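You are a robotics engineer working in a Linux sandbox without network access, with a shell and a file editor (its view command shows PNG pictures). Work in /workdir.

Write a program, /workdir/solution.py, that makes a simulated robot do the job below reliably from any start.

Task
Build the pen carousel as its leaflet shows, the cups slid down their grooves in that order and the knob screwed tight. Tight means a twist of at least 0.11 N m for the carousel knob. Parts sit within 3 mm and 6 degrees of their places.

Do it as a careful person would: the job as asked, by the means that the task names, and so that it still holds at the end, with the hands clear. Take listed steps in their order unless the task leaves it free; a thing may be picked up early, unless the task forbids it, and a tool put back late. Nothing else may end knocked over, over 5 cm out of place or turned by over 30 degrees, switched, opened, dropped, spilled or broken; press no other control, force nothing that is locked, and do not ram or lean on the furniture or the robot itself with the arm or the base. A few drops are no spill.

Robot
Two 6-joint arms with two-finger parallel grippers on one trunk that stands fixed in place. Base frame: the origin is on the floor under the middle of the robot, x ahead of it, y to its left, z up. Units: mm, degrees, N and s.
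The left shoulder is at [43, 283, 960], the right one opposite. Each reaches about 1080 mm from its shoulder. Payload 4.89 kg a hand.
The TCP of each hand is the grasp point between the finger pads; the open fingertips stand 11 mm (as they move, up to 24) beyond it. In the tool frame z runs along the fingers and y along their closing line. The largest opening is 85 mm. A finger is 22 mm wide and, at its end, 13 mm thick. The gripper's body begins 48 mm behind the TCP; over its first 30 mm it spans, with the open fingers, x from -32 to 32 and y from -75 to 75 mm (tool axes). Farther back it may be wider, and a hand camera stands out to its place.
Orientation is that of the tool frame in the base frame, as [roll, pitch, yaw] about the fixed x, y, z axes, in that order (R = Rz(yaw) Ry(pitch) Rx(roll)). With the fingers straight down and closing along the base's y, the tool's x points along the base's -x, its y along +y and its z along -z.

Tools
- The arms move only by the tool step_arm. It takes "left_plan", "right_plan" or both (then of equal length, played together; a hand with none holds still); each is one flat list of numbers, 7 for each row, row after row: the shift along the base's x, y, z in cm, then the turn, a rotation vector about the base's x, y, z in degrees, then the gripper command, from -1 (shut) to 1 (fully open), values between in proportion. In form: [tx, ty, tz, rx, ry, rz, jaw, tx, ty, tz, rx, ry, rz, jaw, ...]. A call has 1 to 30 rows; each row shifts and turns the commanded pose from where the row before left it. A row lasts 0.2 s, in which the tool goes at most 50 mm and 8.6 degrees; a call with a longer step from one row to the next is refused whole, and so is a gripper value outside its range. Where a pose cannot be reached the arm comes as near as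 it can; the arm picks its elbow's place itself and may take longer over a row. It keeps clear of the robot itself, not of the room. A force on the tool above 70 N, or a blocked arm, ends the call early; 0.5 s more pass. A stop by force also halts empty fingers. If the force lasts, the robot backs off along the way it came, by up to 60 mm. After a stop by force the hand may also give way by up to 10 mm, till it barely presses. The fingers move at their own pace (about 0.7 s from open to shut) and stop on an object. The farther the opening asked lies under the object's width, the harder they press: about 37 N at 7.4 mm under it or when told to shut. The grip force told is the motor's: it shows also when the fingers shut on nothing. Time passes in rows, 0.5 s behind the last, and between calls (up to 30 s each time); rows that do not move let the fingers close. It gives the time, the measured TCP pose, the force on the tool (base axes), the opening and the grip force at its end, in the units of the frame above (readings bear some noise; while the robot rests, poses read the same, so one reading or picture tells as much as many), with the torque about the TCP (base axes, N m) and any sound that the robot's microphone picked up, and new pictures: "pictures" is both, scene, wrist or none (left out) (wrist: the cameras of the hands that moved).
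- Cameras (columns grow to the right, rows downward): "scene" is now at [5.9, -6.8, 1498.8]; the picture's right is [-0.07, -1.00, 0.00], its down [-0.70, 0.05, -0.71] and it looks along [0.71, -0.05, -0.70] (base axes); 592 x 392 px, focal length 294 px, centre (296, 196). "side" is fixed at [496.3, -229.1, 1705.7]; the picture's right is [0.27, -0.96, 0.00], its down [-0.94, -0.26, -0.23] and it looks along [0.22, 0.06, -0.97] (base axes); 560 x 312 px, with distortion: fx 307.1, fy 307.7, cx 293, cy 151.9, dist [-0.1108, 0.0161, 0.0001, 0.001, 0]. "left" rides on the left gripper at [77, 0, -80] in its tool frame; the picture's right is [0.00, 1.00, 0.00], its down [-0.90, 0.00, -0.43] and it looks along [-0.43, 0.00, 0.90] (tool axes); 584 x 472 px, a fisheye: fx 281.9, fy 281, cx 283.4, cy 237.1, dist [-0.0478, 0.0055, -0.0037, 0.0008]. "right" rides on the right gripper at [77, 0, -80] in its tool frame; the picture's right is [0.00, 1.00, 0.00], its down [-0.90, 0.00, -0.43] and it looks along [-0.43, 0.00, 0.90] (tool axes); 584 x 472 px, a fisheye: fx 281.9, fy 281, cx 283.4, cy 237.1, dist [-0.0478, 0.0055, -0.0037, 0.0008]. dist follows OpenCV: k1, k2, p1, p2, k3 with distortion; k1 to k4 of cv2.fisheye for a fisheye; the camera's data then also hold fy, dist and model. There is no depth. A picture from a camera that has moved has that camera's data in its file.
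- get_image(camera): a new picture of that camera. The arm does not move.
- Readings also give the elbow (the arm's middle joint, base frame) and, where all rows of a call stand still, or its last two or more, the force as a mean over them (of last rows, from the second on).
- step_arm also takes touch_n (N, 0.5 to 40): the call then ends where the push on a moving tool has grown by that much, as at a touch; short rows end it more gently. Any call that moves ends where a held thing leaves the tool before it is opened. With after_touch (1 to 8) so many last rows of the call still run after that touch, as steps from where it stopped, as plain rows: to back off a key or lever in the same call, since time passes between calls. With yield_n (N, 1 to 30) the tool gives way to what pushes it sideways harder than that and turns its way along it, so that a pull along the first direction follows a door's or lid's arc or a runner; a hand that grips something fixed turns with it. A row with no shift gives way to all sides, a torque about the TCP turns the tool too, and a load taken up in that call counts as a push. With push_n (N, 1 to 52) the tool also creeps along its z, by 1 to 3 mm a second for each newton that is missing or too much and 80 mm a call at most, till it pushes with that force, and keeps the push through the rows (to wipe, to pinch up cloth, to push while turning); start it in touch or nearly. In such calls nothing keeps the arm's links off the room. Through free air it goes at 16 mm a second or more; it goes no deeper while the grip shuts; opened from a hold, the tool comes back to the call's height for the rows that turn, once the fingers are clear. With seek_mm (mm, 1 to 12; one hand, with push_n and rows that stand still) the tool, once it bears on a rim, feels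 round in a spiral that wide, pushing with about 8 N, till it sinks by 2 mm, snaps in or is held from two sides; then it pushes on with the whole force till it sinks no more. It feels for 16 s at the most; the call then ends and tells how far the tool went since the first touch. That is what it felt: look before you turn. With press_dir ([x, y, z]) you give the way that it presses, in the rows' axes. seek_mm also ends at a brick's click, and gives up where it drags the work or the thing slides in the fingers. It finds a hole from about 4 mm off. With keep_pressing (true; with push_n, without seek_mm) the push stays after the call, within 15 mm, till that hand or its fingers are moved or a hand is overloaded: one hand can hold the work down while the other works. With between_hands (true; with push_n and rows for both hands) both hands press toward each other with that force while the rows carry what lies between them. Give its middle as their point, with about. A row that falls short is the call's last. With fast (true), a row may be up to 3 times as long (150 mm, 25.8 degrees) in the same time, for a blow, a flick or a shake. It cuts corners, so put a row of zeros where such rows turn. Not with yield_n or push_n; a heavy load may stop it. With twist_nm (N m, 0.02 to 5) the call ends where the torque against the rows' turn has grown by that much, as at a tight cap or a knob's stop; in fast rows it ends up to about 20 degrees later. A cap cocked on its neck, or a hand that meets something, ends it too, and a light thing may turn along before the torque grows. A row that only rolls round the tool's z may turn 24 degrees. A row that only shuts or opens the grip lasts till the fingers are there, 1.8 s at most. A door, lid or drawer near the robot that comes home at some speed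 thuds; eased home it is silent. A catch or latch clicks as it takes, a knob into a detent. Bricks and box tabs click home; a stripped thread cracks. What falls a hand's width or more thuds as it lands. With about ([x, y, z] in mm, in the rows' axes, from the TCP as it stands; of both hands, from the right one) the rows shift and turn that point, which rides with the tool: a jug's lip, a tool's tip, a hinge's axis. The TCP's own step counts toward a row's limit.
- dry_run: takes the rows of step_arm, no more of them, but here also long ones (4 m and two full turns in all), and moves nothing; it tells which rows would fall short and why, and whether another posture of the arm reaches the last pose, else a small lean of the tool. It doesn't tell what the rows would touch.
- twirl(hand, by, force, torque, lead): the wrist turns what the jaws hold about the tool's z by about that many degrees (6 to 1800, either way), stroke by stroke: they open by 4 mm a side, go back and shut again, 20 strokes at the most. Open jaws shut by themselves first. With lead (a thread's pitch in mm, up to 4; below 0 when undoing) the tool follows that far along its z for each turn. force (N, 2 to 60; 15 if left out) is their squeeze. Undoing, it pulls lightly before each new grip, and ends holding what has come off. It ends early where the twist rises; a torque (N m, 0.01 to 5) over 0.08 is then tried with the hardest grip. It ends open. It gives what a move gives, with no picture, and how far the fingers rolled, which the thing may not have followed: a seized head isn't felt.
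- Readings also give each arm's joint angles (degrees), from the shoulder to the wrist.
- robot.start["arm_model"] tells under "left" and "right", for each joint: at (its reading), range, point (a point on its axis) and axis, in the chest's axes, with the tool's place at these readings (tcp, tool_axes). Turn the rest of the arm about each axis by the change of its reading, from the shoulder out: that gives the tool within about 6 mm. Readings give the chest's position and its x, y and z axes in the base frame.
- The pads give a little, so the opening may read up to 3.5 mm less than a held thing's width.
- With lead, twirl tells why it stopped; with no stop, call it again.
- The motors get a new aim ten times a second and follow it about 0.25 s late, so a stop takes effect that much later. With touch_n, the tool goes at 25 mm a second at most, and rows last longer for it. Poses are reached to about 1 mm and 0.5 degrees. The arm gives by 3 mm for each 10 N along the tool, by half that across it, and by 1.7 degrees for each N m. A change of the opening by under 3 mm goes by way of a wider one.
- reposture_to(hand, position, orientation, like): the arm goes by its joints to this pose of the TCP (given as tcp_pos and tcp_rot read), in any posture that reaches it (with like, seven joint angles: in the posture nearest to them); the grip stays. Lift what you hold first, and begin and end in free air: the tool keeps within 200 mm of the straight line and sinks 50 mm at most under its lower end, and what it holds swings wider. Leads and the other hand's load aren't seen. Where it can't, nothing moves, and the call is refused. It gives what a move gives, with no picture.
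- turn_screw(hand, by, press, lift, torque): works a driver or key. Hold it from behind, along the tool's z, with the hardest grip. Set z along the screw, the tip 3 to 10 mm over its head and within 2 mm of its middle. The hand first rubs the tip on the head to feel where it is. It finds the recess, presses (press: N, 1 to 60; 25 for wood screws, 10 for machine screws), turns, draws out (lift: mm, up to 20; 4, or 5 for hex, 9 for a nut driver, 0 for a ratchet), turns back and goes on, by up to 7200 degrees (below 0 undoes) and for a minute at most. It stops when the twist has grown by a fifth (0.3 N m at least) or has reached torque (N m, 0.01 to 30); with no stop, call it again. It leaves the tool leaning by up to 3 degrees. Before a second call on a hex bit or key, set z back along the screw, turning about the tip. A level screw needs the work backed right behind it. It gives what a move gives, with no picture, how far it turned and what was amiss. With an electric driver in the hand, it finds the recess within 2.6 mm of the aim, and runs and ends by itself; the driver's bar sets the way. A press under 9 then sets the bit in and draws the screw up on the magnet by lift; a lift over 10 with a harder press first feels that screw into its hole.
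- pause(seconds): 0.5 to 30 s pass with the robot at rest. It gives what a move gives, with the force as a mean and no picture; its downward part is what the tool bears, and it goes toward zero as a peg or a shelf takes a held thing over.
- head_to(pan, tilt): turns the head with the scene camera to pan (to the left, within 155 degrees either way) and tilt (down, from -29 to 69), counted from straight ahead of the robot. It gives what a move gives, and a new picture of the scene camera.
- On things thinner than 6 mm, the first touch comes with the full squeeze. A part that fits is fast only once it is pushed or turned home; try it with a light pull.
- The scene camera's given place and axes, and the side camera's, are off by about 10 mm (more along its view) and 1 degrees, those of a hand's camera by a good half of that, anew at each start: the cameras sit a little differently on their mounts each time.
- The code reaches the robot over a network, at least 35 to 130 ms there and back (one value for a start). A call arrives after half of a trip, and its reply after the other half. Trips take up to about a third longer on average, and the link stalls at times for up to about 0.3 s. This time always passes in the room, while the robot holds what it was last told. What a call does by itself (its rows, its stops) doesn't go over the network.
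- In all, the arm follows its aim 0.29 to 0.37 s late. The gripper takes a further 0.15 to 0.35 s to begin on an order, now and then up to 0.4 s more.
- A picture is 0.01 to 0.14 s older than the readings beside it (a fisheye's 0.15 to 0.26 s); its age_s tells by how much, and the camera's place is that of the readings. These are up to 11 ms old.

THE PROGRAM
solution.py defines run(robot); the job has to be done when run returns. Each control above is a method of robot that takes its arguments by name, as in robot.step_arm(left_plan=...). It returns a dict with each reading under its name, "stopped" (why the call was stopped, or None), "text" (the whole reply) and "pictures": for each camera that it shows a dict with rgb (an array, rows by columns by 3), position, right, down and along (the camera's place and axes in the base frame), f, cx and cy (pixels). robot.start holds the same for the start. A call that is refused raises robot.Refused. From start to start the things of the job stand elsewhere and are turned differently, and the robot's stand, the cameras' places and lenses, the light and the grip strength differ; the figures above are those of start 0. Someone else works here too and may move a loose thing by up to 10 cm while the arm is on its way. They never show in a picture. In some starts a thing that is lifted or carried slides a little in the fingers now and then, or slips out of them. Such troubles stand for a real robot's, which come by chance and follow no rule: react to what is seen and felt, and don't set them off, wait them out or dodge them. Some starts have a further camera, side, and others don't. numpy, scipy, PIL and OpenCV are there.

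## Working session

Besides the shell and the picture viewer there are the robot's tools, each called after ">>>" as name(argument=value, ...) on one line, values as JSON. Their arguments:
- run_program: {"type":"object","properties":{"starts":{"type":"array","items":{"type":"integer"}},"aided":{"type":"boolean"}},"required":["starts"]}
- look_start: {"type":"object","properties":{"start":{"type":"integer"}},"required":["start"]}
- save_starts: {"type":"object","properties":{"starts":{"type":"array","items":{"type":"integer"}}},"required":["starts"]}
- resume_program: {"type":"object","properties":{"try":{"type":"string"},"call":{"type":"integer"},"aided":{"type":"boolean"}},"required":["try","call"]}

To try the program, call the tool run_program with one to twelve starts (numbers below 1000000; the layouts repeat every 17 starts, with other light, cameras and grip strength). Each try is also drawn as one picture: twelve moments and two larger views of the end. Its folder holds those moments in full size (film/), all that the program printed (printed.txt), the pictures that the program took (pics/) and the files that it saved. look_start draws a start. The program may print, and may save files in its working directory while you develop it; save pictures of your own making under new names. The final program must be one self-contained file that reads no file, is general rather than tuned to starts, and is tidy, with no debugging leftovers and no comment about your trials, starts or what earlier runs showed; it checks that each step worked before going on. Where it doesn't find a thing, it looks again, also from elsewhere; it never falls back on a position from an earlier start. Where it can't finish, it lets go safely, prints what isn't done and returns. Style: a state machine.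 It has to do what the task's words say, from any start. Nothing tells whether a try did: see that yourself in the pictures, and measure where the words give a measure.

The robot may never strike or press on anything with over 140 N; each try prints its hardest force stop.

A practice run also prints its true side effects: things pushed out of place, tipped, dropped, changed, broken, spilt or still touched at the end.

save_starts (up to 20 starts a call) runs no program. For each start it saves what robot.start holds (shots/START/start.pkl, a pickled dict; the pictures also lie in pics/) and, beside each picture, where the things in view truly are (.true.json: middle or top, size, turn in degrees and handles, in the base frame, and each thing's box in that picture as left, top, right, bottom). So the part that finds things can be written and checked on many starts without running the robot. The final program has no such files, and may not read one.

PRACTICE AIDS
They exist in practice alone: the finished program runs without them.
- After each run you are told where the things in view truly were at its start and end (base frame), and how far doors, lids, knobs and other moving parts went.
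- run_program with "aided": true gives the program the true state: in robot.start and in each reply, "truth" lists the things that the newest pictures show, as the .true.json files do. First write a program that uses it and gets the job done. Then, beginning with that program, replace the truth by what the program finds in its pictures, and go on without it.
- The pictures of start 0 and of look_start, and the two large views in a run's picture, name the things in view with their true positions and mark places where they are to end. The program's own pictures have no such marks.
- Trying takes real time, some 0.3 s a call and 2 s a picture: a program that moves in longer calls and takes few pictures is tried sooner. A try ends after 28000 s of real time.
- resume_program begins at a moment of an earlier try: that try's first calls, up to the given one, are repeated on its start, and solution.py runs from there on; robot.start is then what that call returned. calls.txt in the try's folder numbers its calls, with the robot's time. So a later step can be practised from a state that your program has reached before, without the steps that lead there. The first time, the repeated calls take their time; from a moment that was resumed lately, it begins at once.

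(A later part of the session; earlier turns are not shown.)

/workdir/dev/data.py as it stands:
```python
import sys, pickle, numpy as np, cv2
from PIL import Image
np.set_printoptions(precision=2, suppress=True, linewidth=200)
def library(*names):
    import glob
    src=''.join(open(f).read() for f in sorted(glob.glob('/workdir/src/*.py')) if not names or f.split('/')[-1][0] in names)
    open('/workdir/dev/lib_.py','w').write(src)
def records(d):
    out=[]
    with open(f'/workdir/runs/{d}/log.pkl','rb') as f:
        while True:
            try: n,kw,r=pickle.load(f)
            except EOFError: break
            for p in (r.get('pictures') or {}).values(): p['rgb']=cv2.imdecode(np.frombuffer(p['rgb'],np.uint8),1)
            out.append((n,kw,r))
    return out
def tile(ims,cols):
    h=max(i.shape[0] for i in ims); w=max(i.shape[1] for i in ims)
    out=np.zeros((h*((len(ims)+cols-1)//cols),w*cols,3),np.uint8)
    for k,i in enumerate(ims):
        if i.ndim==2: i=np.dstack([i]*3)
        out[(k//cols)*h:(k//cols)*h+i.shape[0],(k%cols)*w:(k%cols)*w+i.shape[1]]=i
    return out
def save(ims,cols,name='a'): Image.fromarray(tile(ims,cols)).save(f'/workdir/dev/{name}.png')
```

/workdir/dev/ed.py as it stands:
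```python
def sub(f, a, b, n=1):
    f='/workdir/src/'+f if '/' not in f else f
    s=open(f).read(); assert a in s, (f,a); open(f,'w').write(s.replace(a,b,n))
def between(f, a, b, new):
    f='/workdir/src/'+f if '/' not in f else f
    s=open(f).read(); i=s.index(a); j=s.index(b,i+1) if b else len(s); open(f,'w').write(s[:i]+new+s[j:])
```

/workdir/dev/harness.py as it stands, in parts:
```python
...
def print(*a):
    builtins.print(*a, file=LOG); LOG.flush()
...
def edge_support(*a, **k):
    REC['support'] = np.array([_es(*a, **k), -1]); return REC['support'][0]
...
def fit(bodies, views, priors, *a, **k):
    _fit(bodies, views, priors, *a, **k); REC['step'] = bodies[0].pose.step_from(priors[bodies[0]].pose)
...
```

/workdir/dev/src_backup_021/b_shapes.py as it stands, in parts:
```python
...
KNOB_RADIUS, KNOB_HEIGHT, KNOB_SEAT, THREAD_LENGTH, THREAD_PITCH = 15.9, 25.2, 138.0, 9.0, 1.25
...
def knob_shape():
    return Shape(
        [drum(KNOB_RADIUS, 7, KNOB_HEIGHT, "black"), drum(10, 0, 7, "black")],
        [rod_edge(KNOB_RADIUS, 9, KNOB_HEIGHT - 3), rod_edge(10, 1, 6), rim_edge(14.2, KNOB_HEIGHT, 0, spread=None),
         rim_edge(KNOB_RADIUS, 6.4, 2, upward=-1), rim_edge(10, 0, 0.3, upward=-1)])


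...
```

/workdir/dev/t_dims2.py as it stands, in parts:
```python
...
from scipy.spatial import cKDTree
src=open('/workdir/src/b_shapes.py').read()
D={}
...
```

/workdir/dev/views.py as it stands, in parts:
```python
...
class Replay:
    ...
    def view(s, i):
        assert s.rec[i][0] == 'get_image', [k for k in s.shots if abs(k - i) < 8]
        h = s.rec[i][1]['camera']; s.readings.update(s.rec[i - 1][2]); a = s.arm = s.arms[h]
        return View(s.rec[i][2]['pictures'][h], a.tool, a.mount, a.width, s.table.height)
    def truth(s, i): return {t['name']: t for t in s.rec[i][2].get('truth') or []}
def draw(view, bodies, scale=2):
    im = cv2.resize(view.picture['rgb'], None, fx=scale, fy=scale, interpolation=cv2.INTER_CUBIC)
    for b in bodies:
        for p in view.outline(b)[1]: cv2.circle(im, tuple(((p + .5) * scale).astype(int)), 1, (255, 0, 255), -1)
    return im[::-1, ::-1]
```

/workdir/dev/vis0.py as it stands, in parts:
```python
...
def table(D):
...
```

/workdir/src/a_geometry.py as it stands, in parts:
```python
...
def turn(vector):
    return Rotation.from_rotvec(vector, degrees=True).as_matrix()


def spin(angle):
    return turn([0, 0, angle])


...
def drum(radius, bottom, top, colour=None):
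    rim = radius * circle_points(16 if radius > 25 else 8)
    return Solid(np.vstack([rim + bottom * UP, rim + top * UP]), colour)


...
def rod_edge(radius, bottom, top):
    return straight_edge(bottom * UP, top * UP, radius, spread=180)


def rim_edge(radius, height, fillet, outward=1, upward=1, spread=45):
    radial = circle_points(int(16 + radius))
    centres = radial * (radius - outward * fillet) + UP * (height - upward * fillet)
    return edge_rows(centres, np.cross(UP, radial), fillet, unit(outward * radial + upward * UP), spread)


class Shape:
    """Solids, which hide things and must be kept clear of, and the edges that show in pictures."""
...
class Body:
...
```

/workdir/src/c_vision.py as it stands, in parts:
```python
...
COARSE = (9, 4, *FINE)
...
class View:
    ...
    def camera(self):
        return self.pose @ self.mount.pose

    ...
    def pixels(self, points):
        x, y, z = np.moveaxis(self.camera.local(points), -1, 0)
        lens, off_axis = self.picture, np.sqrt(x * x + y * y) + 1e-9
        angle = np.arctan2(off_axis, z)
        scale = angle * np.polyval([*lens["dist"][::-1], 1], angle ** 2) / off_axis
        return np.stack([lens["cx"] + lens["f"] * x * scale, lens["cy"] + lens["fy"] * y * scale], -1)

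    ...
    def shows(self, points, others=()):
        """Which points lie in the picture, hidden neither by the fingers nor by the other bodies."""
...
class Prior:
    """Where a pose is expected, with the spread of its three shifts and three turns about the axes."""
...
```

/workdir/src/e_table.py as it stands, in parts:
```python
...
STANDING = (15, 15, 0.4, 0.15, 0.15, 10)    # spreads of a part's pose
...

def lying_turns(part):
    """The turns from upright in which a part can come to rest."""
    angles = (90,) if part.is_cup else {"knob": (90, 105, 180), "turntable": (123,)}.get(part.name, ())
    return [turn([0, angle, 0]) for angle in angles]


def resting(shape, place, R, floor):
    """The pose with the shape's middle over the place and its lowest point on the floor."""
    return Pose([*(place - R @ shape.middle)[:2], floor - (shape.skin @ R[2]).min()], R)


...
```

```bash
cd /workdir && cat dev/views.py dev/harness.py dev/extra_drop.py dev/pics.py dev/replan.py; cat dev/extra.py | tail -30; ls dev; ls runs 2>/dev/null | head; ls
```

```text
"""Rebuilds calibrated views of a recorded run: R = Replay('021_start0'); R.view(i); R.truth(i)"""
import sys, glob, os, time
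sys.path.insert(0, '/workdir/dev')
from data import records, save, tile
exec(''.join(open(f).read() for f in sorted(glob.glob('/workdir/src/*.py'))))
np.set_printoptions(precision=2, suppress=True, linewidth=200)
TRUE_NAMES = {'foot': 'carousel foot', 'ring': 'bearing ring', 'turntable': 'carousel turntable', 'knob': 'carousel knob', **{c + ' cup': c + ' pen cup' for c in CUP_HEIGHTS}}
class Replay:
    def __init__(s, d):
        s.rec = records(d); s.readings = dict(s.rec[0][2])
        s.arms = {h: Arm(None, h, s.readings) for h in ('left', 'right')}; s.table = Table()
        s.shots = [i for i, r in enumerate(s.rec) if r[0] == 'get_image']
        s.table.calibrate([s.view(i) for i in s.shots[:10]], [a.mount for a in s.arms.values()])
        s.part = {p.name: p for p in s.table.parts}
    def view(s, i):
        assert s.rec[i][0] == 'get_image', [k for k in s.shots if abs(k - i) < 8]
        h = s.rec[i][1]['camera']; s.readings.update(s.rec[i - 1][2]); a = s.arm = s.arms[h]
        return View(s.rec[i][2]['pictures'][h], a.tool, a.mount, a.width, s.table.height)
    def truth(s, i): return {t['name']: t for t in s.rec[i][2].get('truth') or []}
def draw(view, bodies, scale=2):
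    im = cv2.resize(view.picture['rgb'], None, fx=scale, fy=scale, interpolation=cv2.INTER_CUBIC)
    for b in bodies:
        for p in view.outline(b)[1]: cv2.circle(im, tuple(((p + .5) * scale).astype(int)), 1, (255, 0, 255), -1)
    return im[::-1, ::-1]


# ---- development harness (not part of the final program)
import pickle, time, io, traceback, builtins, functools
np.set_printoptions(precision=2, suppress=True, linewidth=220)
LOG = open('trace.txt', 'w')
def print(*a):
    builtins.print(*a, file=LOG); LOG.flush()
TRUE_NAMES = {'foot': 'carousel foot', 'ring': 'bearing ring', 'turntable': 'carousel turntable', 'knob': 'carousel knob',
              **{c + ' cup': c + ' pen cup' for c in CUP_HEIGHTS}}
class Recorder:
    def __init__(s, robot):
        s.robot, s.start, s.Refused = robot, robot.start, robot.Refused
        s.file = open('log.pkl', 'wb'); s.truth = {}; s.n = 0; s.t = 0; s.dump('start', {}, robot.start)
    def dump(s, name, kw, reply):
        if name in ('get_image', 'start'):
            for t in reply.get('truth') or []: s.truth[t['name']] = dict(t, n=s.n)
        r = dict(reply); s.t = r.get('time', s.t)
        if r.get('pictures'):
            r['pictures'] = {k: dict(p, rgb=cv2.imencode('.png', p['rgb'])[1].tobytes()) for k, p in r['pictures'].items()}
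        pickle.dump((name, kw, r), s.file); s.file.flush()
    def __getattr__(s, name):
        def call(**kw):
            reply = getattr(s.robot, name)(**kw); s.n += 1; s.dump(name, kw, reply)
            if s.t > 1700: raise SystemError('too long')
            if 'left the tool' in (reply.get('stopped') or ''): REC['watch'] = REC['job'].table.held and REC['job'].table.held.name
            if name == 'get_image' and REC.get('watch'):
                t = s.truth.get(TRUE_NAMES[REC['watch']])
                if t and t['n'] == s.n: print('   LANDED', REC.pop('watch'), t['centre'], 'tilt', t['tilt'], 'from axis %.0f' % np.hypot(*(t['centre'] - REC['job'].table.base.body.pose.p)[:2]), 'call', s.n)
            for key in ('heard', 'out of reach', 'fingers rolled'):
                if key in reply['text']: print('   #', s.n, [l[:150] for l in reply['text'].split('\n') if key in l])
            if name == 'step_arm' and 'touch_n' in kw or name == 'twirl':
                h = kw.get('hand') or ('left' if 'left_plan' in kw else 'right'); j = REC['job']
                print('   #', s.n, name, kw.get('touch_n', ''), 'STOP' if reply['stopped'] else '', reply[h + '_tcp_pos'], 'F', reply[h + '_wrist_force'], 'M', reply[h + '_moment'],
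                      'depth %.1f' % (j.table.height + j.plan.part.entry - (Pose(reply[h + '_tcp_pos'], j.arm.tool.R) @ j.arm.load.pose).p[2]) if j.arm.load else '')
            return reply
        return call
REC = {}
def truth_of(part):
    name = part.name
    if name == 'foot' and len(REC['job'].table.built) > 1: name = 'turntable'
    t = REC['r'].truth.get(TRUE_NAMES[name])
    return t if t and t['n'] >= REC['r'].n - 1 else None
def versus(part, pose):
    t = truth_of(part)
    if not t: return ''
    own = {'foot': POST_TOP / 2, 'ring': 4.5, 'turntable': 56, 'knob': 12.7}
    if part.is_cup: c = pose.world([-3, 0, CUP_HEIGHTS[part.colour] / 2])
    elif part.name == 'foot' and len(REC['job'].table.built) > 1: c = pose.world([0, 0, 56 + 24.7])
    else: c = pose.world([0, 0, own[part.name]])
    y = wrap(direction(pose.R[:, 0]) - t['yaw'])
    if not part.is_cup: y = (y + 45) % 90 - 45 if part.period else 0
    return 'ERR %s yaw %.1f tilt %.1f/%s' % ((c - t['centre']).round(1), y, pose.tilt, t['tilt'])
def wrap_method(cls, name, after):
    f = getattr(cls, name)
    @functools.wraps(f)
    def g(*a, **k):
        out = f(*a, **k); after(out, *a, **k); return out
    setattr(cls, name, g)
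def state_logger(name):
    f = getattr(Job, name)
    @functools.wraps(f)
    def g(s):
        t0 = time.process_time()
        if name != 'choose': print('[%d t=%.0f] %s' % (REC['r'].n, REC['r'].t, name), s.arm.name, s.plan.part.name if s.plan and name not in ('seek', 'examine') else [p.name for p in s.table.lost])
        out = f(s)
        if name in ('choose', 'recover') and out and out.__name__ in ('approach', 'carry'):
            p = s.plan; a = p.part.body.pose @ p.grip; b = p.goal @ p.grip
            print('   plan %s %s mounts=%s cost %.0f lean %.0f->%.0f roll %.0f->%.0f from' % (p.arm.name, p.part.name, p.mounts, p.cost, lean(a), lean(b), p.arm.posture(a)[1], p.arm.posture(b)[1]), p.part.body.pose.p.round(), 'to', p.goal.p.round(), 'cpu %.1f' % (time.process_time() - t0))
        return out
    setattr(Job, name, g)
for _n in 'survey choose seek examine approach take carry mate slide set_down screw recover inspect unscrew'.split():
    if hasattr(Job, _n): state_logger(_n)
_es, _cs = edge_support, colour_support
REC['support'] = np.zeros(2)
def edge_support(*a, **k):
    REC['support'] = np.array([_es(*a, **k), -1]); return REC['support'][0]
def colour_support(*a, **k):
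    REC['support'][1] = _cs(*a, **k); return REC['support'][1]
wrap_method(Table, 'track', lambda out, s, part, *a, **k: print('   track', part.name, out, REC['support'], part.body.pose.p, versus(part, part.body.pose), part.votes.round(1) if part.is_cup else ''))
wrap_method(Table, 'locate', lambda out, s, part, *a, **k: print('   locate', part.name, out, *((part.body.pose.p, 'tilt %.0f' % part.body.pose.tilt, versus(part, part.body.pose), part.votes.round(1) if part.is_cup else '') if out else ())))
wrap_method(Table, 'calibrate', lambda out, s, v, m: print('   table', s.height, [x.pose.p for x in m]))
_fit = fit
def fit(bodies, views, priors, *a, **k):
    _fit(bodies, views, priors, *a, **k); REC['step'] = bodies[0].pose.step_from(priors[bodies[0]].pose)
wrap_method(Table, 'seated', lambda out, s, part, v: print('   seated', part.name, out is not None, REC['support'], REC['step']))
wrap_method(Arm, 'measure_load', lambda out, s, v: print('   load', out, REC['support'], 'at', s.load.pose.p, 'step', REC['step'], 'w', s.width, versus(REC['job'].table.held, v.pose @ s.load.pose)))
def run(robot):
    robot = REC['r'] = Recorder(robot); job = REC['job'] = Job(robot)
    try: job.run()
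    except Exception: print(traceback.format_exc())
    print('END t=%.0f calls %d cpu %.0f' % (robot.t, robot.n, time.process_time()))
    builtins.print('built', len(job.table.built), 't', robot.t)
import copy
class Dumper(pickle.Pickler):
    def persistent_id(s, o): return o.__name__ if isinstance(o, type) and o in (Table, Part, Body, Shape, Solid, Pose, Arm, Mount) else None
_next_plan = Planner.next_plan
def next_plan(s):
    out = _next_plan(s); table, arms = s.table, s.arms
    if out[1] is None or not out[1].mounts:
        bare = [copy.copy(a) for a in arms]
        for a in bare: a.robot = None; a.lens = dict(a.lens, rgb=a.lens['rgb'][..., :0]); a.readings = {k: v for k, v in a.readings.items() if k != 'pictures'}
        keep = [(p, p.close_views) for p in table.parts + table.built]
        for p, _ in keep: p.close_views = []
        try:
            with open('plan_%d.pkl' % REC['r'].n, 'wb') as f: Dumper(f).dump((table, bare))
        except Exception as e: print('no dump', e)
        for p, v in keep: p.close_views = v
    return out
Planner.next_plan = next_plan
wrap_method(Job, 'look_from', lambda out, s, *a, **k: s.arm.load and print('   vantage load at', s.held_pose().p.round(), 'goal', s.plan.goal.p.round(), 'from', s.plan.part.body.pose.p.round()))
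# forced drops, uniform over the distance that a part is carried
_follow = Arm.follow
DROP = {'rng': np.random.default_rng(), 'left': 5}
def follow(s, poses, **o):
    if s.load is None or o or DROP['left'] <= 0 or REC['job'].table.held.name not in DROP_PARTS: return _follow(s, poses, **o)
    for k in range(1, len(poses)):
        if DROP['rng'].random() < np.linalg.norm(poses[k].p - poses[k - 1].p) / DROP_EVERY and drop_here((poses[k] @ s.load.pose).p):
            first = max(0, k - 26)
            if first: _follow(s, poses[:first + 1])
            piece = poses[first:k + 3]; plan = []
            for j, (a, b) in enumerate(zip(piece, piece[1:])):
                d = b.step_from(a); plan += [*(d[:3] / 10), *d[3:], -1 if first + j < k - 2 else min(1, 2 * (s.width + 8) / 85 - 1)]
            print('   DROP', REC['job'].table.held.name, 'from', (poses[k] @ s.load.pose).p.round()); DROP['left'] -= 1; REC['watch'] = REC['job'].table.held.name
            s.call('step_arm', **{s.name + '_plan': [float(x) for x in plan]}); s.aim = s.tool
            s.call('step_arm', **{s.name + '_plan': [0, 0, 0, 0, 0, 0, -1] * 2})
            raise Trouble('forced drop')
    return _follow(s, poses, **o)
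Arm.follow = follow
"""pics.py COLS RUN:i ...: pictures of several runs -> a.png"""
from data import *
ims=[]; cache={}
for a in sys.argv[2:]:
    d,i=a.split(':'); rec=cache.setdefault(d,None) or records(d); cache[d]=rec; i=int(i)
    while not rec[i][2].get('pictures'): i+=1
    ims.append(list(rec[i][2]['pictures'].values())[0]['rgb'][::-1,::-1])
save(ims,int(sys.argv[1]))
"""replan.py RUN_DIR N [script]: replays next_plan on a dumped state"""
import sys, glob, pickle, time
exec(''.join(open(f).read() for f in sorted(glob.glob('/workdir/src/*.py'))))
np.set_printoptions(precision=1, suppress=True, linewidth=200)
class U(pickle.Unpickler):
    def find_class(s, m, n): return globals()[n] if n in globals() and not m.startswith(('numpy','builtins','copyreg')) else super().find_class(m, n)
    def persistent_load(s, n): return globals()[n]
def load(d, n): return U(open(f'/workdir/runs/{d}/plan_{n}.pkl', 'rb')).load()
def show(p):
    if not p: return print(None)
    a = p.part.body.pose @ p.grip; b = p.goal @ p.grip
    print(p.arm.name, p.part.name, p.mounts, 'cost %.0f lean %.0f->%.0f' % (p.cost, lean(a), lean(b)), p.part.body.pose.p, 'tilt %.0f' % p.part.body.pose.tilt, '->', p.goal.p, 'tilt %.0f' % p.goal.tilt, 'dir %.0f' % direction(p.goal.R[:, 2]))
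if __name__ == '__main__':
    table, arms = load(*sys.argv[1:3])
    if len(sys.argv) > 3: exec(open(sys.argv[3]).read())
    else:
        t = time.time(); part, plan = Planner(table, arms).next_plan(); print(part.name, end=' '); show(plan); print('%.1f s' % (time.time() - t))
# forced drops, uniform over the distance that a part is carried
_follow = Arm.follow
DROP = {'rng': np.random.default_rng(), 'left': 5}
def follow(s, poses, **o):
    if s.load is None or o or DROP['left'] <= 0 or REC['job'].table.held.name not in DROP_PARTS: return _follow(s, poses, **o)
    for k in range(1, len(poses)):
        if DROP['rng'].random() < np.linalg.norm(poses[k].p - poses[k - 1].p) / DROP_EVERY and drop_here((poses[k] @ s.load.pose).p):
            first = max(0, k - 26)
            if first: _follow(s, poses[:first + 1])
            piece = poses[first:k + 3]; plan = []
            for j, (a, b) in enumerate(zip(piece, piece[1:])):
                d = b.step_from(a); plan += [*(d[:3] / 10), *d[3:], -1 if first + j < k - 2 else min(1, 2 * (s.width + 8) / 85 - 1)]
            print('   DROP', REC['job'].table.held.name, 'from', (poses[k] @ s.load.pose).p.round()); DROP['left'] -= 1; REC['watch'] = REC['job'].table.held.name
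            s.call('step_arm', **{s.name + '_plan': [float(x) for x in plan]}); s.aim = s.tool
            s.call('step_arm', **{s.name + '_plan': [0, 0, 0, 0, 0, 0, -1] * 2})
            raise Trouble('forced drop')
    return _follow(s, poses, **o)
Arm.follow = follow
DROP_EVERY = 200; DROP_PARTS = set(TRUE_NAMES) - {'foot'}; DROP['left'] = 4; DROP['done'] = []
def drop_here(p):
    t = REC['job'].table; name = t.held.name
    ok = p[2] > 815 and np.hypot(*(p - t.base.body.pose.p)[:2]) < 100 and name not in DROP['done'] and (name != 'ring' or DROP['ring'])
    if ok: DROP['done'].append(name)
    return ok
DROP['ring'] = DROP['rng'].random() < 0.4
a.png
b.png
base.py
calls.py
cam.py
collect.py
common.py
data.py
dims.py
ed.py
extra.py
extra_drop.py
extra_knob.py
fit_left.png
fit_right.png
harness.py
judge.py
l.txt
lay.py
lay2.py
leaf.py
lib_.py
mock.py
mocks.sh
mount10.pkl
mount11.pkl
mount13.pkl
mount15.pkl
mount4.pkl
mount5.pkl
mount6.pkl
mount7.pkl
mount8.pkl
mount9.pkl
o1.txt
o2.txt
ov.py
pics.py
rec.py
replan.py
scenes0.png
scenes1.png
sh.py
shot.py
src_backup_021
t_col.py
t_det.py
t_dims.py
t_dims2.py
t_flip.py
t_open.py
t_tongue.py
t_votes.py
tile.py
views.py
vis0.py
002_start0
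003_start0
004_start0
005_start0
006_start0
007_start0
008_start0
008_start1
008_start17
008_start2
__pycache__
build.sh
dev
pics
runs
shots
solution.py
src
start0
```

```bash
cd /workdir && grep -h "LANDED\|DROP" runs/022_start{3,8,16,12,6}/trace.txt | head -50; cd dev && python3 pics.py 3 022_start3:137 022_start8:120 022_start3:141 022_start8:124 022_start3:145 022_start8:128
```

```text
   DROP ring from [730. -15. 901.]
   LANDED ring [731.0, -14.0, 750.0] tilt 0 from axis 46 call 87
   DROP turntable from [748. -24. 901.]
   LANDED turntable [757.0, 30.0, 829.0] tilt 60 from axis 94 call 137
   DROP turntable from [ 816. -109.  901.]
   LANDED turntable [804.0, -40.0, 830.0] tilt 64 from axis 89 call 120
   DROP turntable from [ 748. -197.  902.]
   LANDED turntable [799.0, -59.0, 775.0] tilt 131 from axis 147 call 110
   LANDED ring [875.0, -62.0, 734.0] tilt 0 from axis 145 call 70
   LANDED red cup [653.0, -367.0, 780.0] tilt 0 from axis 317 call 154
   DROP red cup from [798. -64. 833.]
   LANDED red cup [799.0, -72.0, 810.0] tilt 0 from axis 70 call 179
   DROP blue cup from [ 806. -102.  833.]
   LANDED blue cup [884.0, -175.0, 758.0] tilt 90 from axis 193 call 299
   DROP knob from [742.  28. 882.]
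   LANDED knob [951.0, 6.0, 743.0] tilt 180 from axis 231 call 406
   DROP red cup from [ 734. -132.  834.]
   LANDED red cup [720.0, -237.0, 758.0] tilt 90 from axis 145 call 147
   DROP blue cup from [ 875. -209.  859.]
   LANDED blue cup [1025.0, -246.0, 759.0] tilt 90 from axis 223 call 334
   DROP knob from [ 828. -141.  902.]
   LANDED knob [816.0, -90.0, 777.0] tilt 180 from axis 52 call 435
```

View /workdir/dev/a.png

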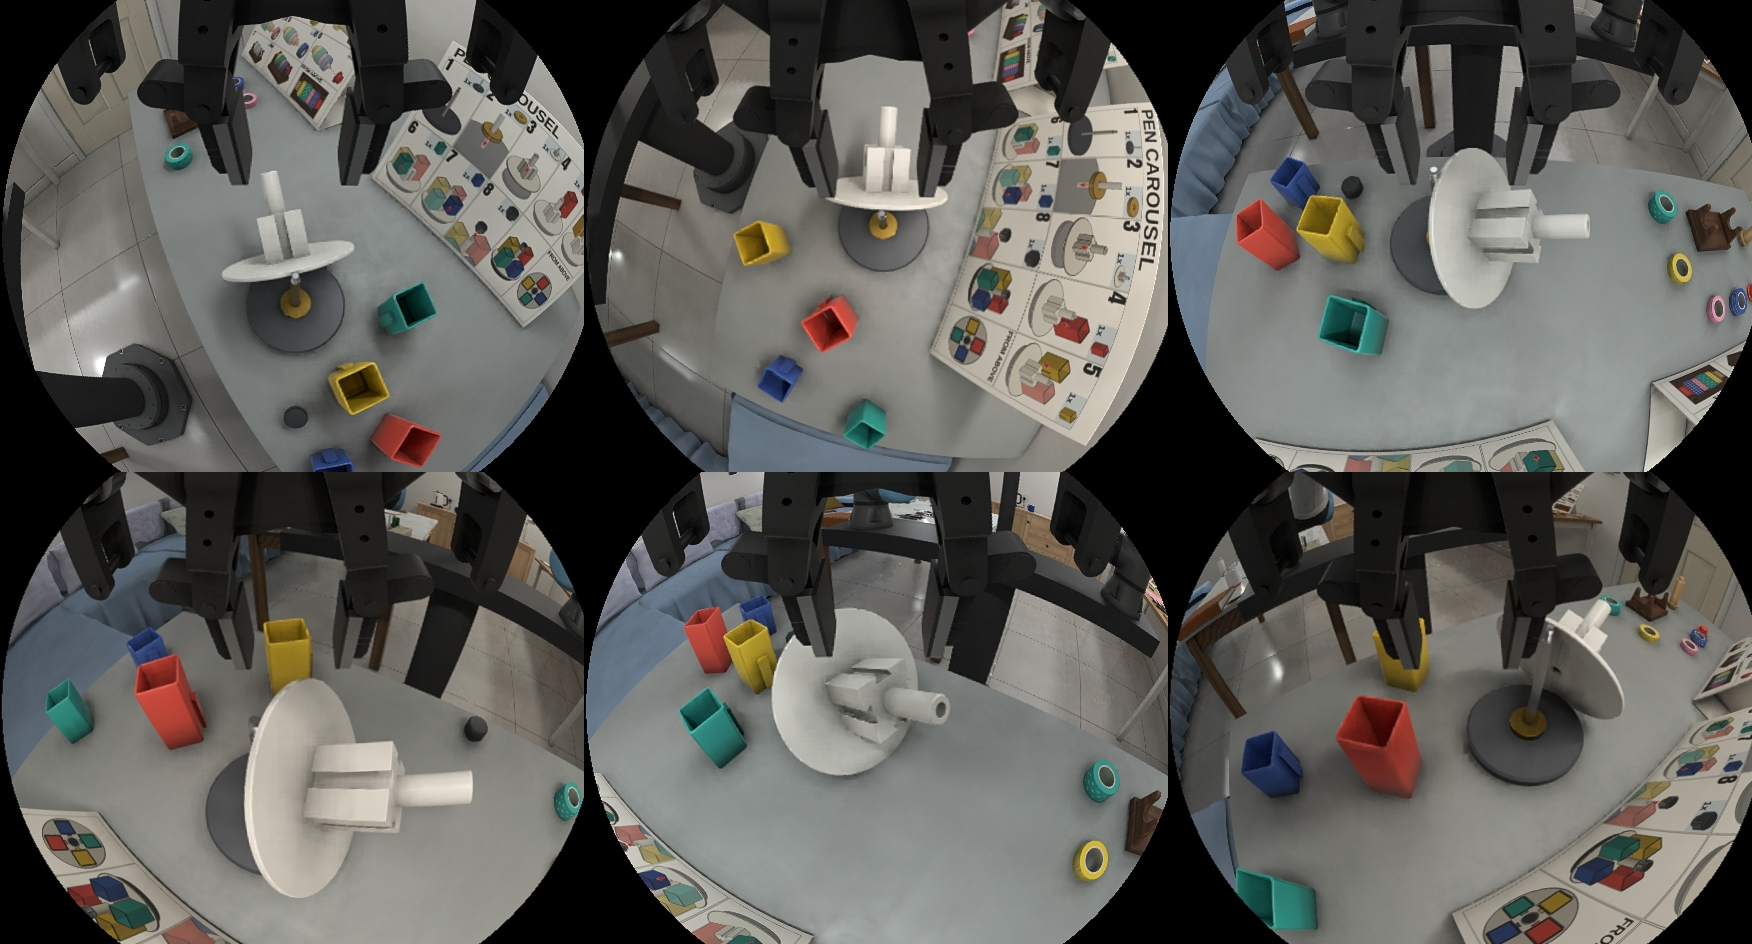

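```bash
cd /workdir && grep -n -A40 "DROP knob" runs/022_start12/trace.txt | grep -v vantage | cut -c1-200 | head -70; cd dev && cat > t_knob.py <<'EOF'
exec(open('views.py').read())
R=Replay('022_start12')
ims=[]
for i in R.shots:
    if i<400 and not 8<i<40: continue
    t=R.truth(i).get('carousel knob')
    if not t: continue
    v=R.view(i); c=np.array(t['centre'],float)
    d=np.linalg.norm(c-v.camera.p)
    if d>420: continue
    x,y=v.pixels(c[None])[0].round().astype(int); r=int(282*28/d)+2
    im=v.picture['rgb'][max(0,y-r):y+r,max(0,x-r):x+r]
    if im.size==0: continue
    im=cv2.resize((255*(im/255.)**0.6).astype(np.uint8),(240,240),interpolation=cv2.INTER_CUBIC)[::-1,::-1].copy()
    cv2.putText(im,'%d d%d t%s'%(i,d,t['tilt']),(2,14),0,0.5,(255,255,0),1); ims.append(im)
save(ims[:35],7)
EOF
python3 t_knob.py
```

```text
243:   DROP knob from [742.  28. 882.]
244-   # 401 ['heard: thud']
245-carry: forced drop
246-[402 t=711] recover right knob
247-[404 t=714] seek right ['knob']
248-   LANDED knob [951.0, 6.0, 743.0] tilt 180 from axis 231 call 406
249-   track knob False [-0.14 -1.  ] [729.14 -14.33 881.65] ERR [-221.9  -20.4  151.3] yaw 0.0 tilt 0.2/180 
250-   locate knob True [952.11   6.72 728.5 ] tilt 13 ERR [-1.6 -0.3 -2.1] yaw 0.0 tilt 13.3/180 
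251-   track foot True [0.84 0.56] [729.66 -60.6  730.86] ERR [-0.5 -0.4  0.6] yaw 0.3 tilt 0.2/0 
252-   plan left knob mounts=False cost 84 lean 23->11 roll 2->-6 from [952.   7. 728.] to [780. 100. 729.] cpu 3.2
253-[406 t=715] approach right knob
254-   track knob True [0.63 0.9 ] [954.58   6.43 726.81] ERR [ 0.5  0.5 -3.9] yaw 0.0 tilt 13.9/180 
255-[413 t=737] take left knob
256-   # 414 step_arm 5  [946.0, 5.9, 755.9] F [0.9, -0.2, -0.5] M [0.04, -0.01, -0.02] 
257-[419 t=746] carry left knob
258-[422 t=751] set_down left knob
259-   load True [0.5  0.85] at [ 4.11  0.43 31.27] step [-4.61  2.91  3.41  1.25  3.86 -0.06] w 32.1 ERR [-0.4  0.6 -3.4] yaw 0.0 tilt 1.5/166
260-   # 425 step_arm 5  [778.7, 100.0, 770.4] F [0.0, 0.9, -0.4] M [0.02, -0.03, 0.01] depth 141.3
261-   # 426 step_arm 4 STOP [779.3, 99.9, 761.5] F [-0.1, -0.5, 0.2] M [-0.02, 0.02, 0.01] depth 150.2
262-[428 t=760] seek left ['knob']
263-   track knob True [0.62 0.81] [777.72 105.55 728.78] ERR [-1.3  1.6 -1.5] yaw 0.0 tilt 0.0/180 
264-   plan left knob mounts=True cost 21 lean 0->0 roll 39->87 from [778. 106. 729.] to [729. -60. 869.] cpu 0.5
265-[430 t=761] approach left knob
266-   track knob True [0.61 0.83] [777.8  104.26 728.76] ERR [-1.2  0.3 -1.5] yaw 0.0 tilt 0.0/180 
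267-[435 t=767] take left knob
268-   # 436 step_arm 5  [777.5, 104.5, 756.9] F [0.4, -0.1, 0.6] M [-0.01, 0.0, -0.02] 
269-[438 t=773] carry left knob
270-   load False [ 0.46 -1.  ] at [-0.18 -0.39 28.24] step [-0.52 -0.01  2.07  2.84 -1.65  0.01] w 31.6 ERR [-0.5 -1.4 -0.9] yaw 0.0 tilt 0.1/180
272-carry: the knob does not sit in the fingers as it did
273-[445 t=784] recover left knob
274-   plan left knob mounts=False cost 5 lean 0->0 roll 86->83 from [729. -60. 901.] to [ 648. -200.  729.] cpu 0.6
275-[445 t=784] carry left knob
276-[447 t=790] set_down left knob
277-   load True [0.42 0.56] at [-48.17  -0.21  42.22] step [ 0.19  1.35 -0.71  1.31 -1.44  0.15] w 31.6 ERR [ 25.8  26.6 -19.6] yaw 0.0 tilt 48.8/180
278-   # 450 step_arm 5 STOP [648.1, -200.2, 798.5] F [-0.2, 0.8, 1.0] M [0.07, -0.12, -0.01] depth 124.0
279-set_down: something is in the way on the table
280-[450 t=794] recover left knob
281-   plan left knob mounts=False cost 56 lean 35->49 roll 70->-115 from [ 659. -190.  736.] to [ 696. -224.  729.] cpu 0.5
282-[450 t=794] carry left knob
283-[453 t=803] set_down left knob
```

View /workdir/dev/a.png

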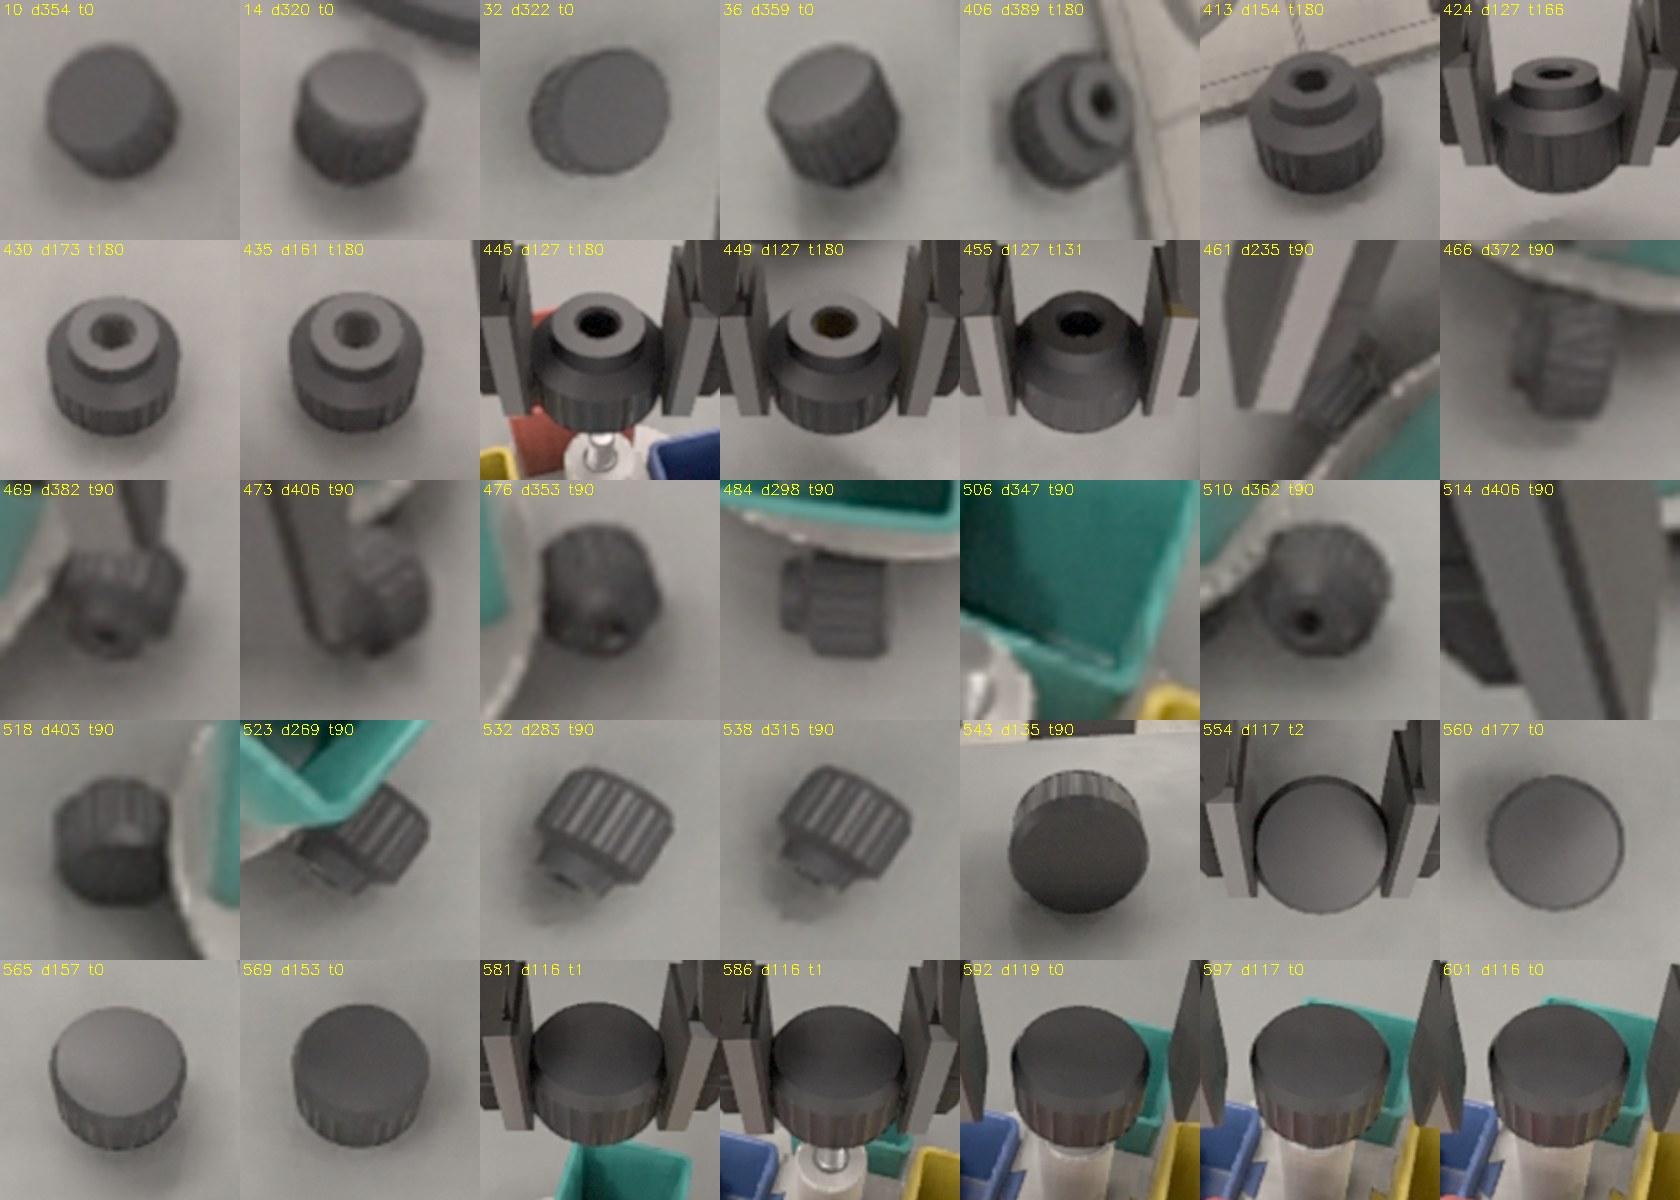

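```bash
cd /workdir/dev && cat > t_knob.py <<'EOF'
exec(open('views.py').read())
def shape(hole=4.4, extra=1):
    return Shape(
        [drum(KNOB_RADIUS, 7, KNOB_HEIGHT, "black"), drum(10, 0, 7, "black")],
        [rod_edge(KNOB_RADIUS, 9, KNOB_HEIGHT - 3), rod_edge(10, 1, 6), rim_edge(14.2, KNOB_HEIGHT, 0, spread=None),
         rim_edge(KNOB_RADIUS, 6.4, 2, upward=-1), rim_edge(10, 0, 0, spread=None), rim_edge(hole, 0, 0, spread=None)])
ims=[]
for run in ('022_start12','022_start1','022_start10'):
  R=Replay(run)
  for i in R.shots[5:]:
    t=R.truth(i).get('carousel knob')
    if not t or t['tilt'] not in (0,180) or t['centre'][2]>750: continue
    v=R.view(i); c=np.array(t['centre'],float)
    d=np.linalg.norm(c-v.camera.p)
    if d>(400 if t['tilt'] or i<30 else 250) or not v.shows(c[None])[0]: continue
    out=[]
    for S in (knob_shape(),shape()):
      for Rm in (np.eye(3),turn([180,0,0])):
        pose=resting(S,c,Rm,R.table.height); b=Body(S,pose)
        fit([b],[v],{b:Prior(pose,STANDING)},COARSE); out.append(edge_support(b,[v]))
    print(run,i,int(d),t['tilt'],np.round(out,2))
    if t['tilt']==180:
        x,y=v.pixels(c[None])[0].round().astype(int); r=int(282*28/d)+2
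        im=draw(v,[b],8)[::-1,::-1][8*(y-r):8*(y+r),8*(x-r):8*(x+r)]
        ims.append(cv2.resize((255*(im/255.)**0.6).astype(np.uint8),(400,400),interpolation=cv2.INTER_AREA)[::-1,::-1])
save(ims,4)
EOF
python3 t_knob.py
```

```text
022_start12 102 243 0 [0.77 0.52 0.77 0.36]
022_start12 371 157 0 [0.75 0.5  0.75 0.32]
022_start12 388 172 0 [0.78 0.42 0.78 0.3 ]
022_start12 393 152 0 [0.72 0.53 0.72 0.37]
022_start12 406 389 180 [0.68 0.61 0.68 0.71]
022_start12 413 154 180 [0.5  0.56 0.51 0.65]
022_start12 430 173 180 [0.62 0.75 0.61 0.82]
022_start12 435 161 180 [0.61 0.74 0.61 0.81]
022_start12 560 177 0 [0.62 0.42 0.62 0.29]
022_start12 565 157 0 [0.78 0.46 0.78 0.32]
022_start12 569 153 0 [0.73 0.51 0.73 0.35]
022_start1 324 156 0 [0.71 0.48 0.71 0.33]
022_start1 336 156 0 [0.71 0.51 0.71 0.37]
022_start10 171 235 0 [0.77 0.66 0.77 0.45]
022_start10 319 150 0 [0.75 0.51 0.75 0.35]
```

View /workdir/dev/a.png

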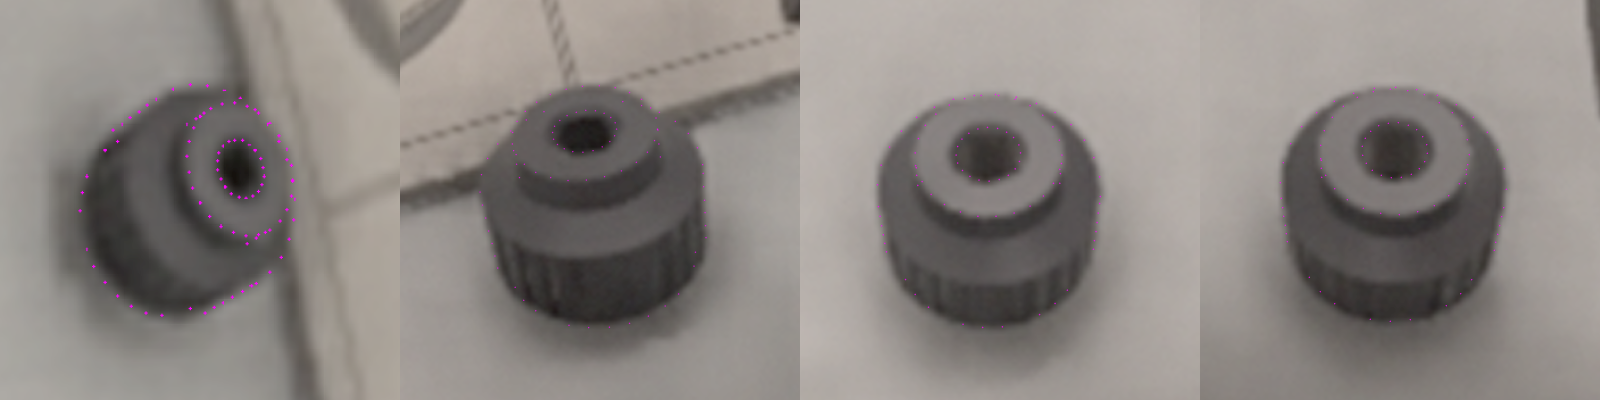

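```bash
cd /workdir && cp -r src dev/src_backup_022 && cat > /tmp/e1.py <<'EOF'
from ed import *
sub('src/b_shapes.py', '''rim_edge(KNOB_RADIUS, 6.4, 2, upward=-1), rim_edge(10, 0, 0.3, upward=-1)])''',
 '''rim_edge(KNOB_RADIUS, 6.4, 2, upward=-1), rim_edge(10, 0, 0, spread=None), rim_edge(4.2, 0, 0, spread=None)])''')
between('src/e_table.py', 'def lying_turns(part):', 'def resting(', '''def lying_turns(part):
    """The turns from upright in which a part can come to rest; the turntable may also lean on something."""
    if part.name == "turntable":
        return [turn([0, tilt, 0]) @ spin(angle) for tilt in (30, 60, 124) for angle in (0, 45)]
    return [turn([0, tilt, 0]) for tilt in ((90,) if part.is_cup else (90, 180) if part.name == "knob" else ())]


''')
EOF
cat dev/ed.py; PYTHONPATH=dev python3 /tmp/e1.py; sed -n 1,35p src/e_table.py; grep -h "LANDED knob\|LANDED turn" runs/0*/trace.txt; grep -l "knob.*tilt [0-9.]*/\(9[0-9]\|1[0-9][0-9]\|[6-8][0-9]\)" runs/0*/trace.txt;  grep -h "knob.*tilt [0-9.]*/\(9[0-9]\|1[0-9][0-9]\|[6-8][0-9]\)" runs/0*/trace.txt | sed 's/.*tilt [0-9.]*\///' | cut -d' ' -f1 | sort | uniq -c
```

```text
def sub(f, a, b, n=1):
    f='/workdir/src/'+f if '/' not in f else f
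    s=open(f).read(); assert a in s, (f,a); open(f,'w').write(s.replace(a,b,n))
def between(f, a, b, new):
    f='/workdir/src/'+f if '/' not in f else f
    s=open(f).read(); i=s.index(a); j=s.index(b,i+1) if b else len(s); open(f,'w').write(s[:i]+new+s[j:])
# ------------------------------------------------------------------ what is known of the table

USUAL_TABLE_HEIGHT = 730.0    # a first guess; the survey measures it
STANDING = (15, 15, 0.4, 0.15, 0.15, 10)    # spreads of a part's pose
TUMBLED = (10, 10, 5, 10, 10, 10)
SEATED = (0.5, 0.5, 5, 1, 1, 3)
ON_POST = (2, 2, 5, 1, 1, 3)


def square_of_shifts(reach, step=2.0):
    return grid(*[np.arange(-reach, reach + 0.1, step)] * 2, [0])


def lying_turns(part):
    """The turns from upright in which a part can come to rest; the turntable may also lean on something."""
    if part.name == "turntable":
        return [turn([0, tilt, 0]) @ spin(angle) for tilt in (30, 60, 124) for angle in (0, 45)]
    return [turn([0, tilt, 0]) for tilt in ((90,) if part.is_cup else (90, 180) if part.name == "knob" else ())]


def resting(shape, place, R, floor):
    """The pose with the shape's middle over the place and its lowest point on the floor."""
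    return Pose([*(place - R @ shape.middle)[:2], floor - (shape.skin @ R[2]).min()], R)


def wedge(toward, start, slope, height, table):
    """Unknown ground that rises away from the parts, beyond start in the direction toward."""
    profile = [(start, 0), (start + slope * height, height), (start + 400, height), (start + 400, 0)]
    corners = [(x, y, table + z) for x, z in profile for y in (-1200, 1200)]
    return Body(Shape([Solid(corners)]), Pose(R=spin(toward)))


class Table:
    """The table's height, the growing carousel (base) and the parts that are still loose."""

   LANDED knob [951.0, 6.0, 743.0] tilt 180 from axis 231 call 406
   LANDED turntable [799.0, -59.0, 775.0] tilt 131 from axis 147 call 110
   LANDED turntable [757.0, 30.0, 829.0] tilt 60 from axis 94 call 137
   LANDED knob [816.0, -90.0, 777.0] tilt 180 from axis 52 call 435
   LANDED turntable [804.0, -40.0, 830.0] tilt 64 from axis 89 call 120
runs/021_start13/trace.txt
runs/022_start12/trace.txt
runs/022_start6/trace.txt
     26 180
     15 85
      7 90
```

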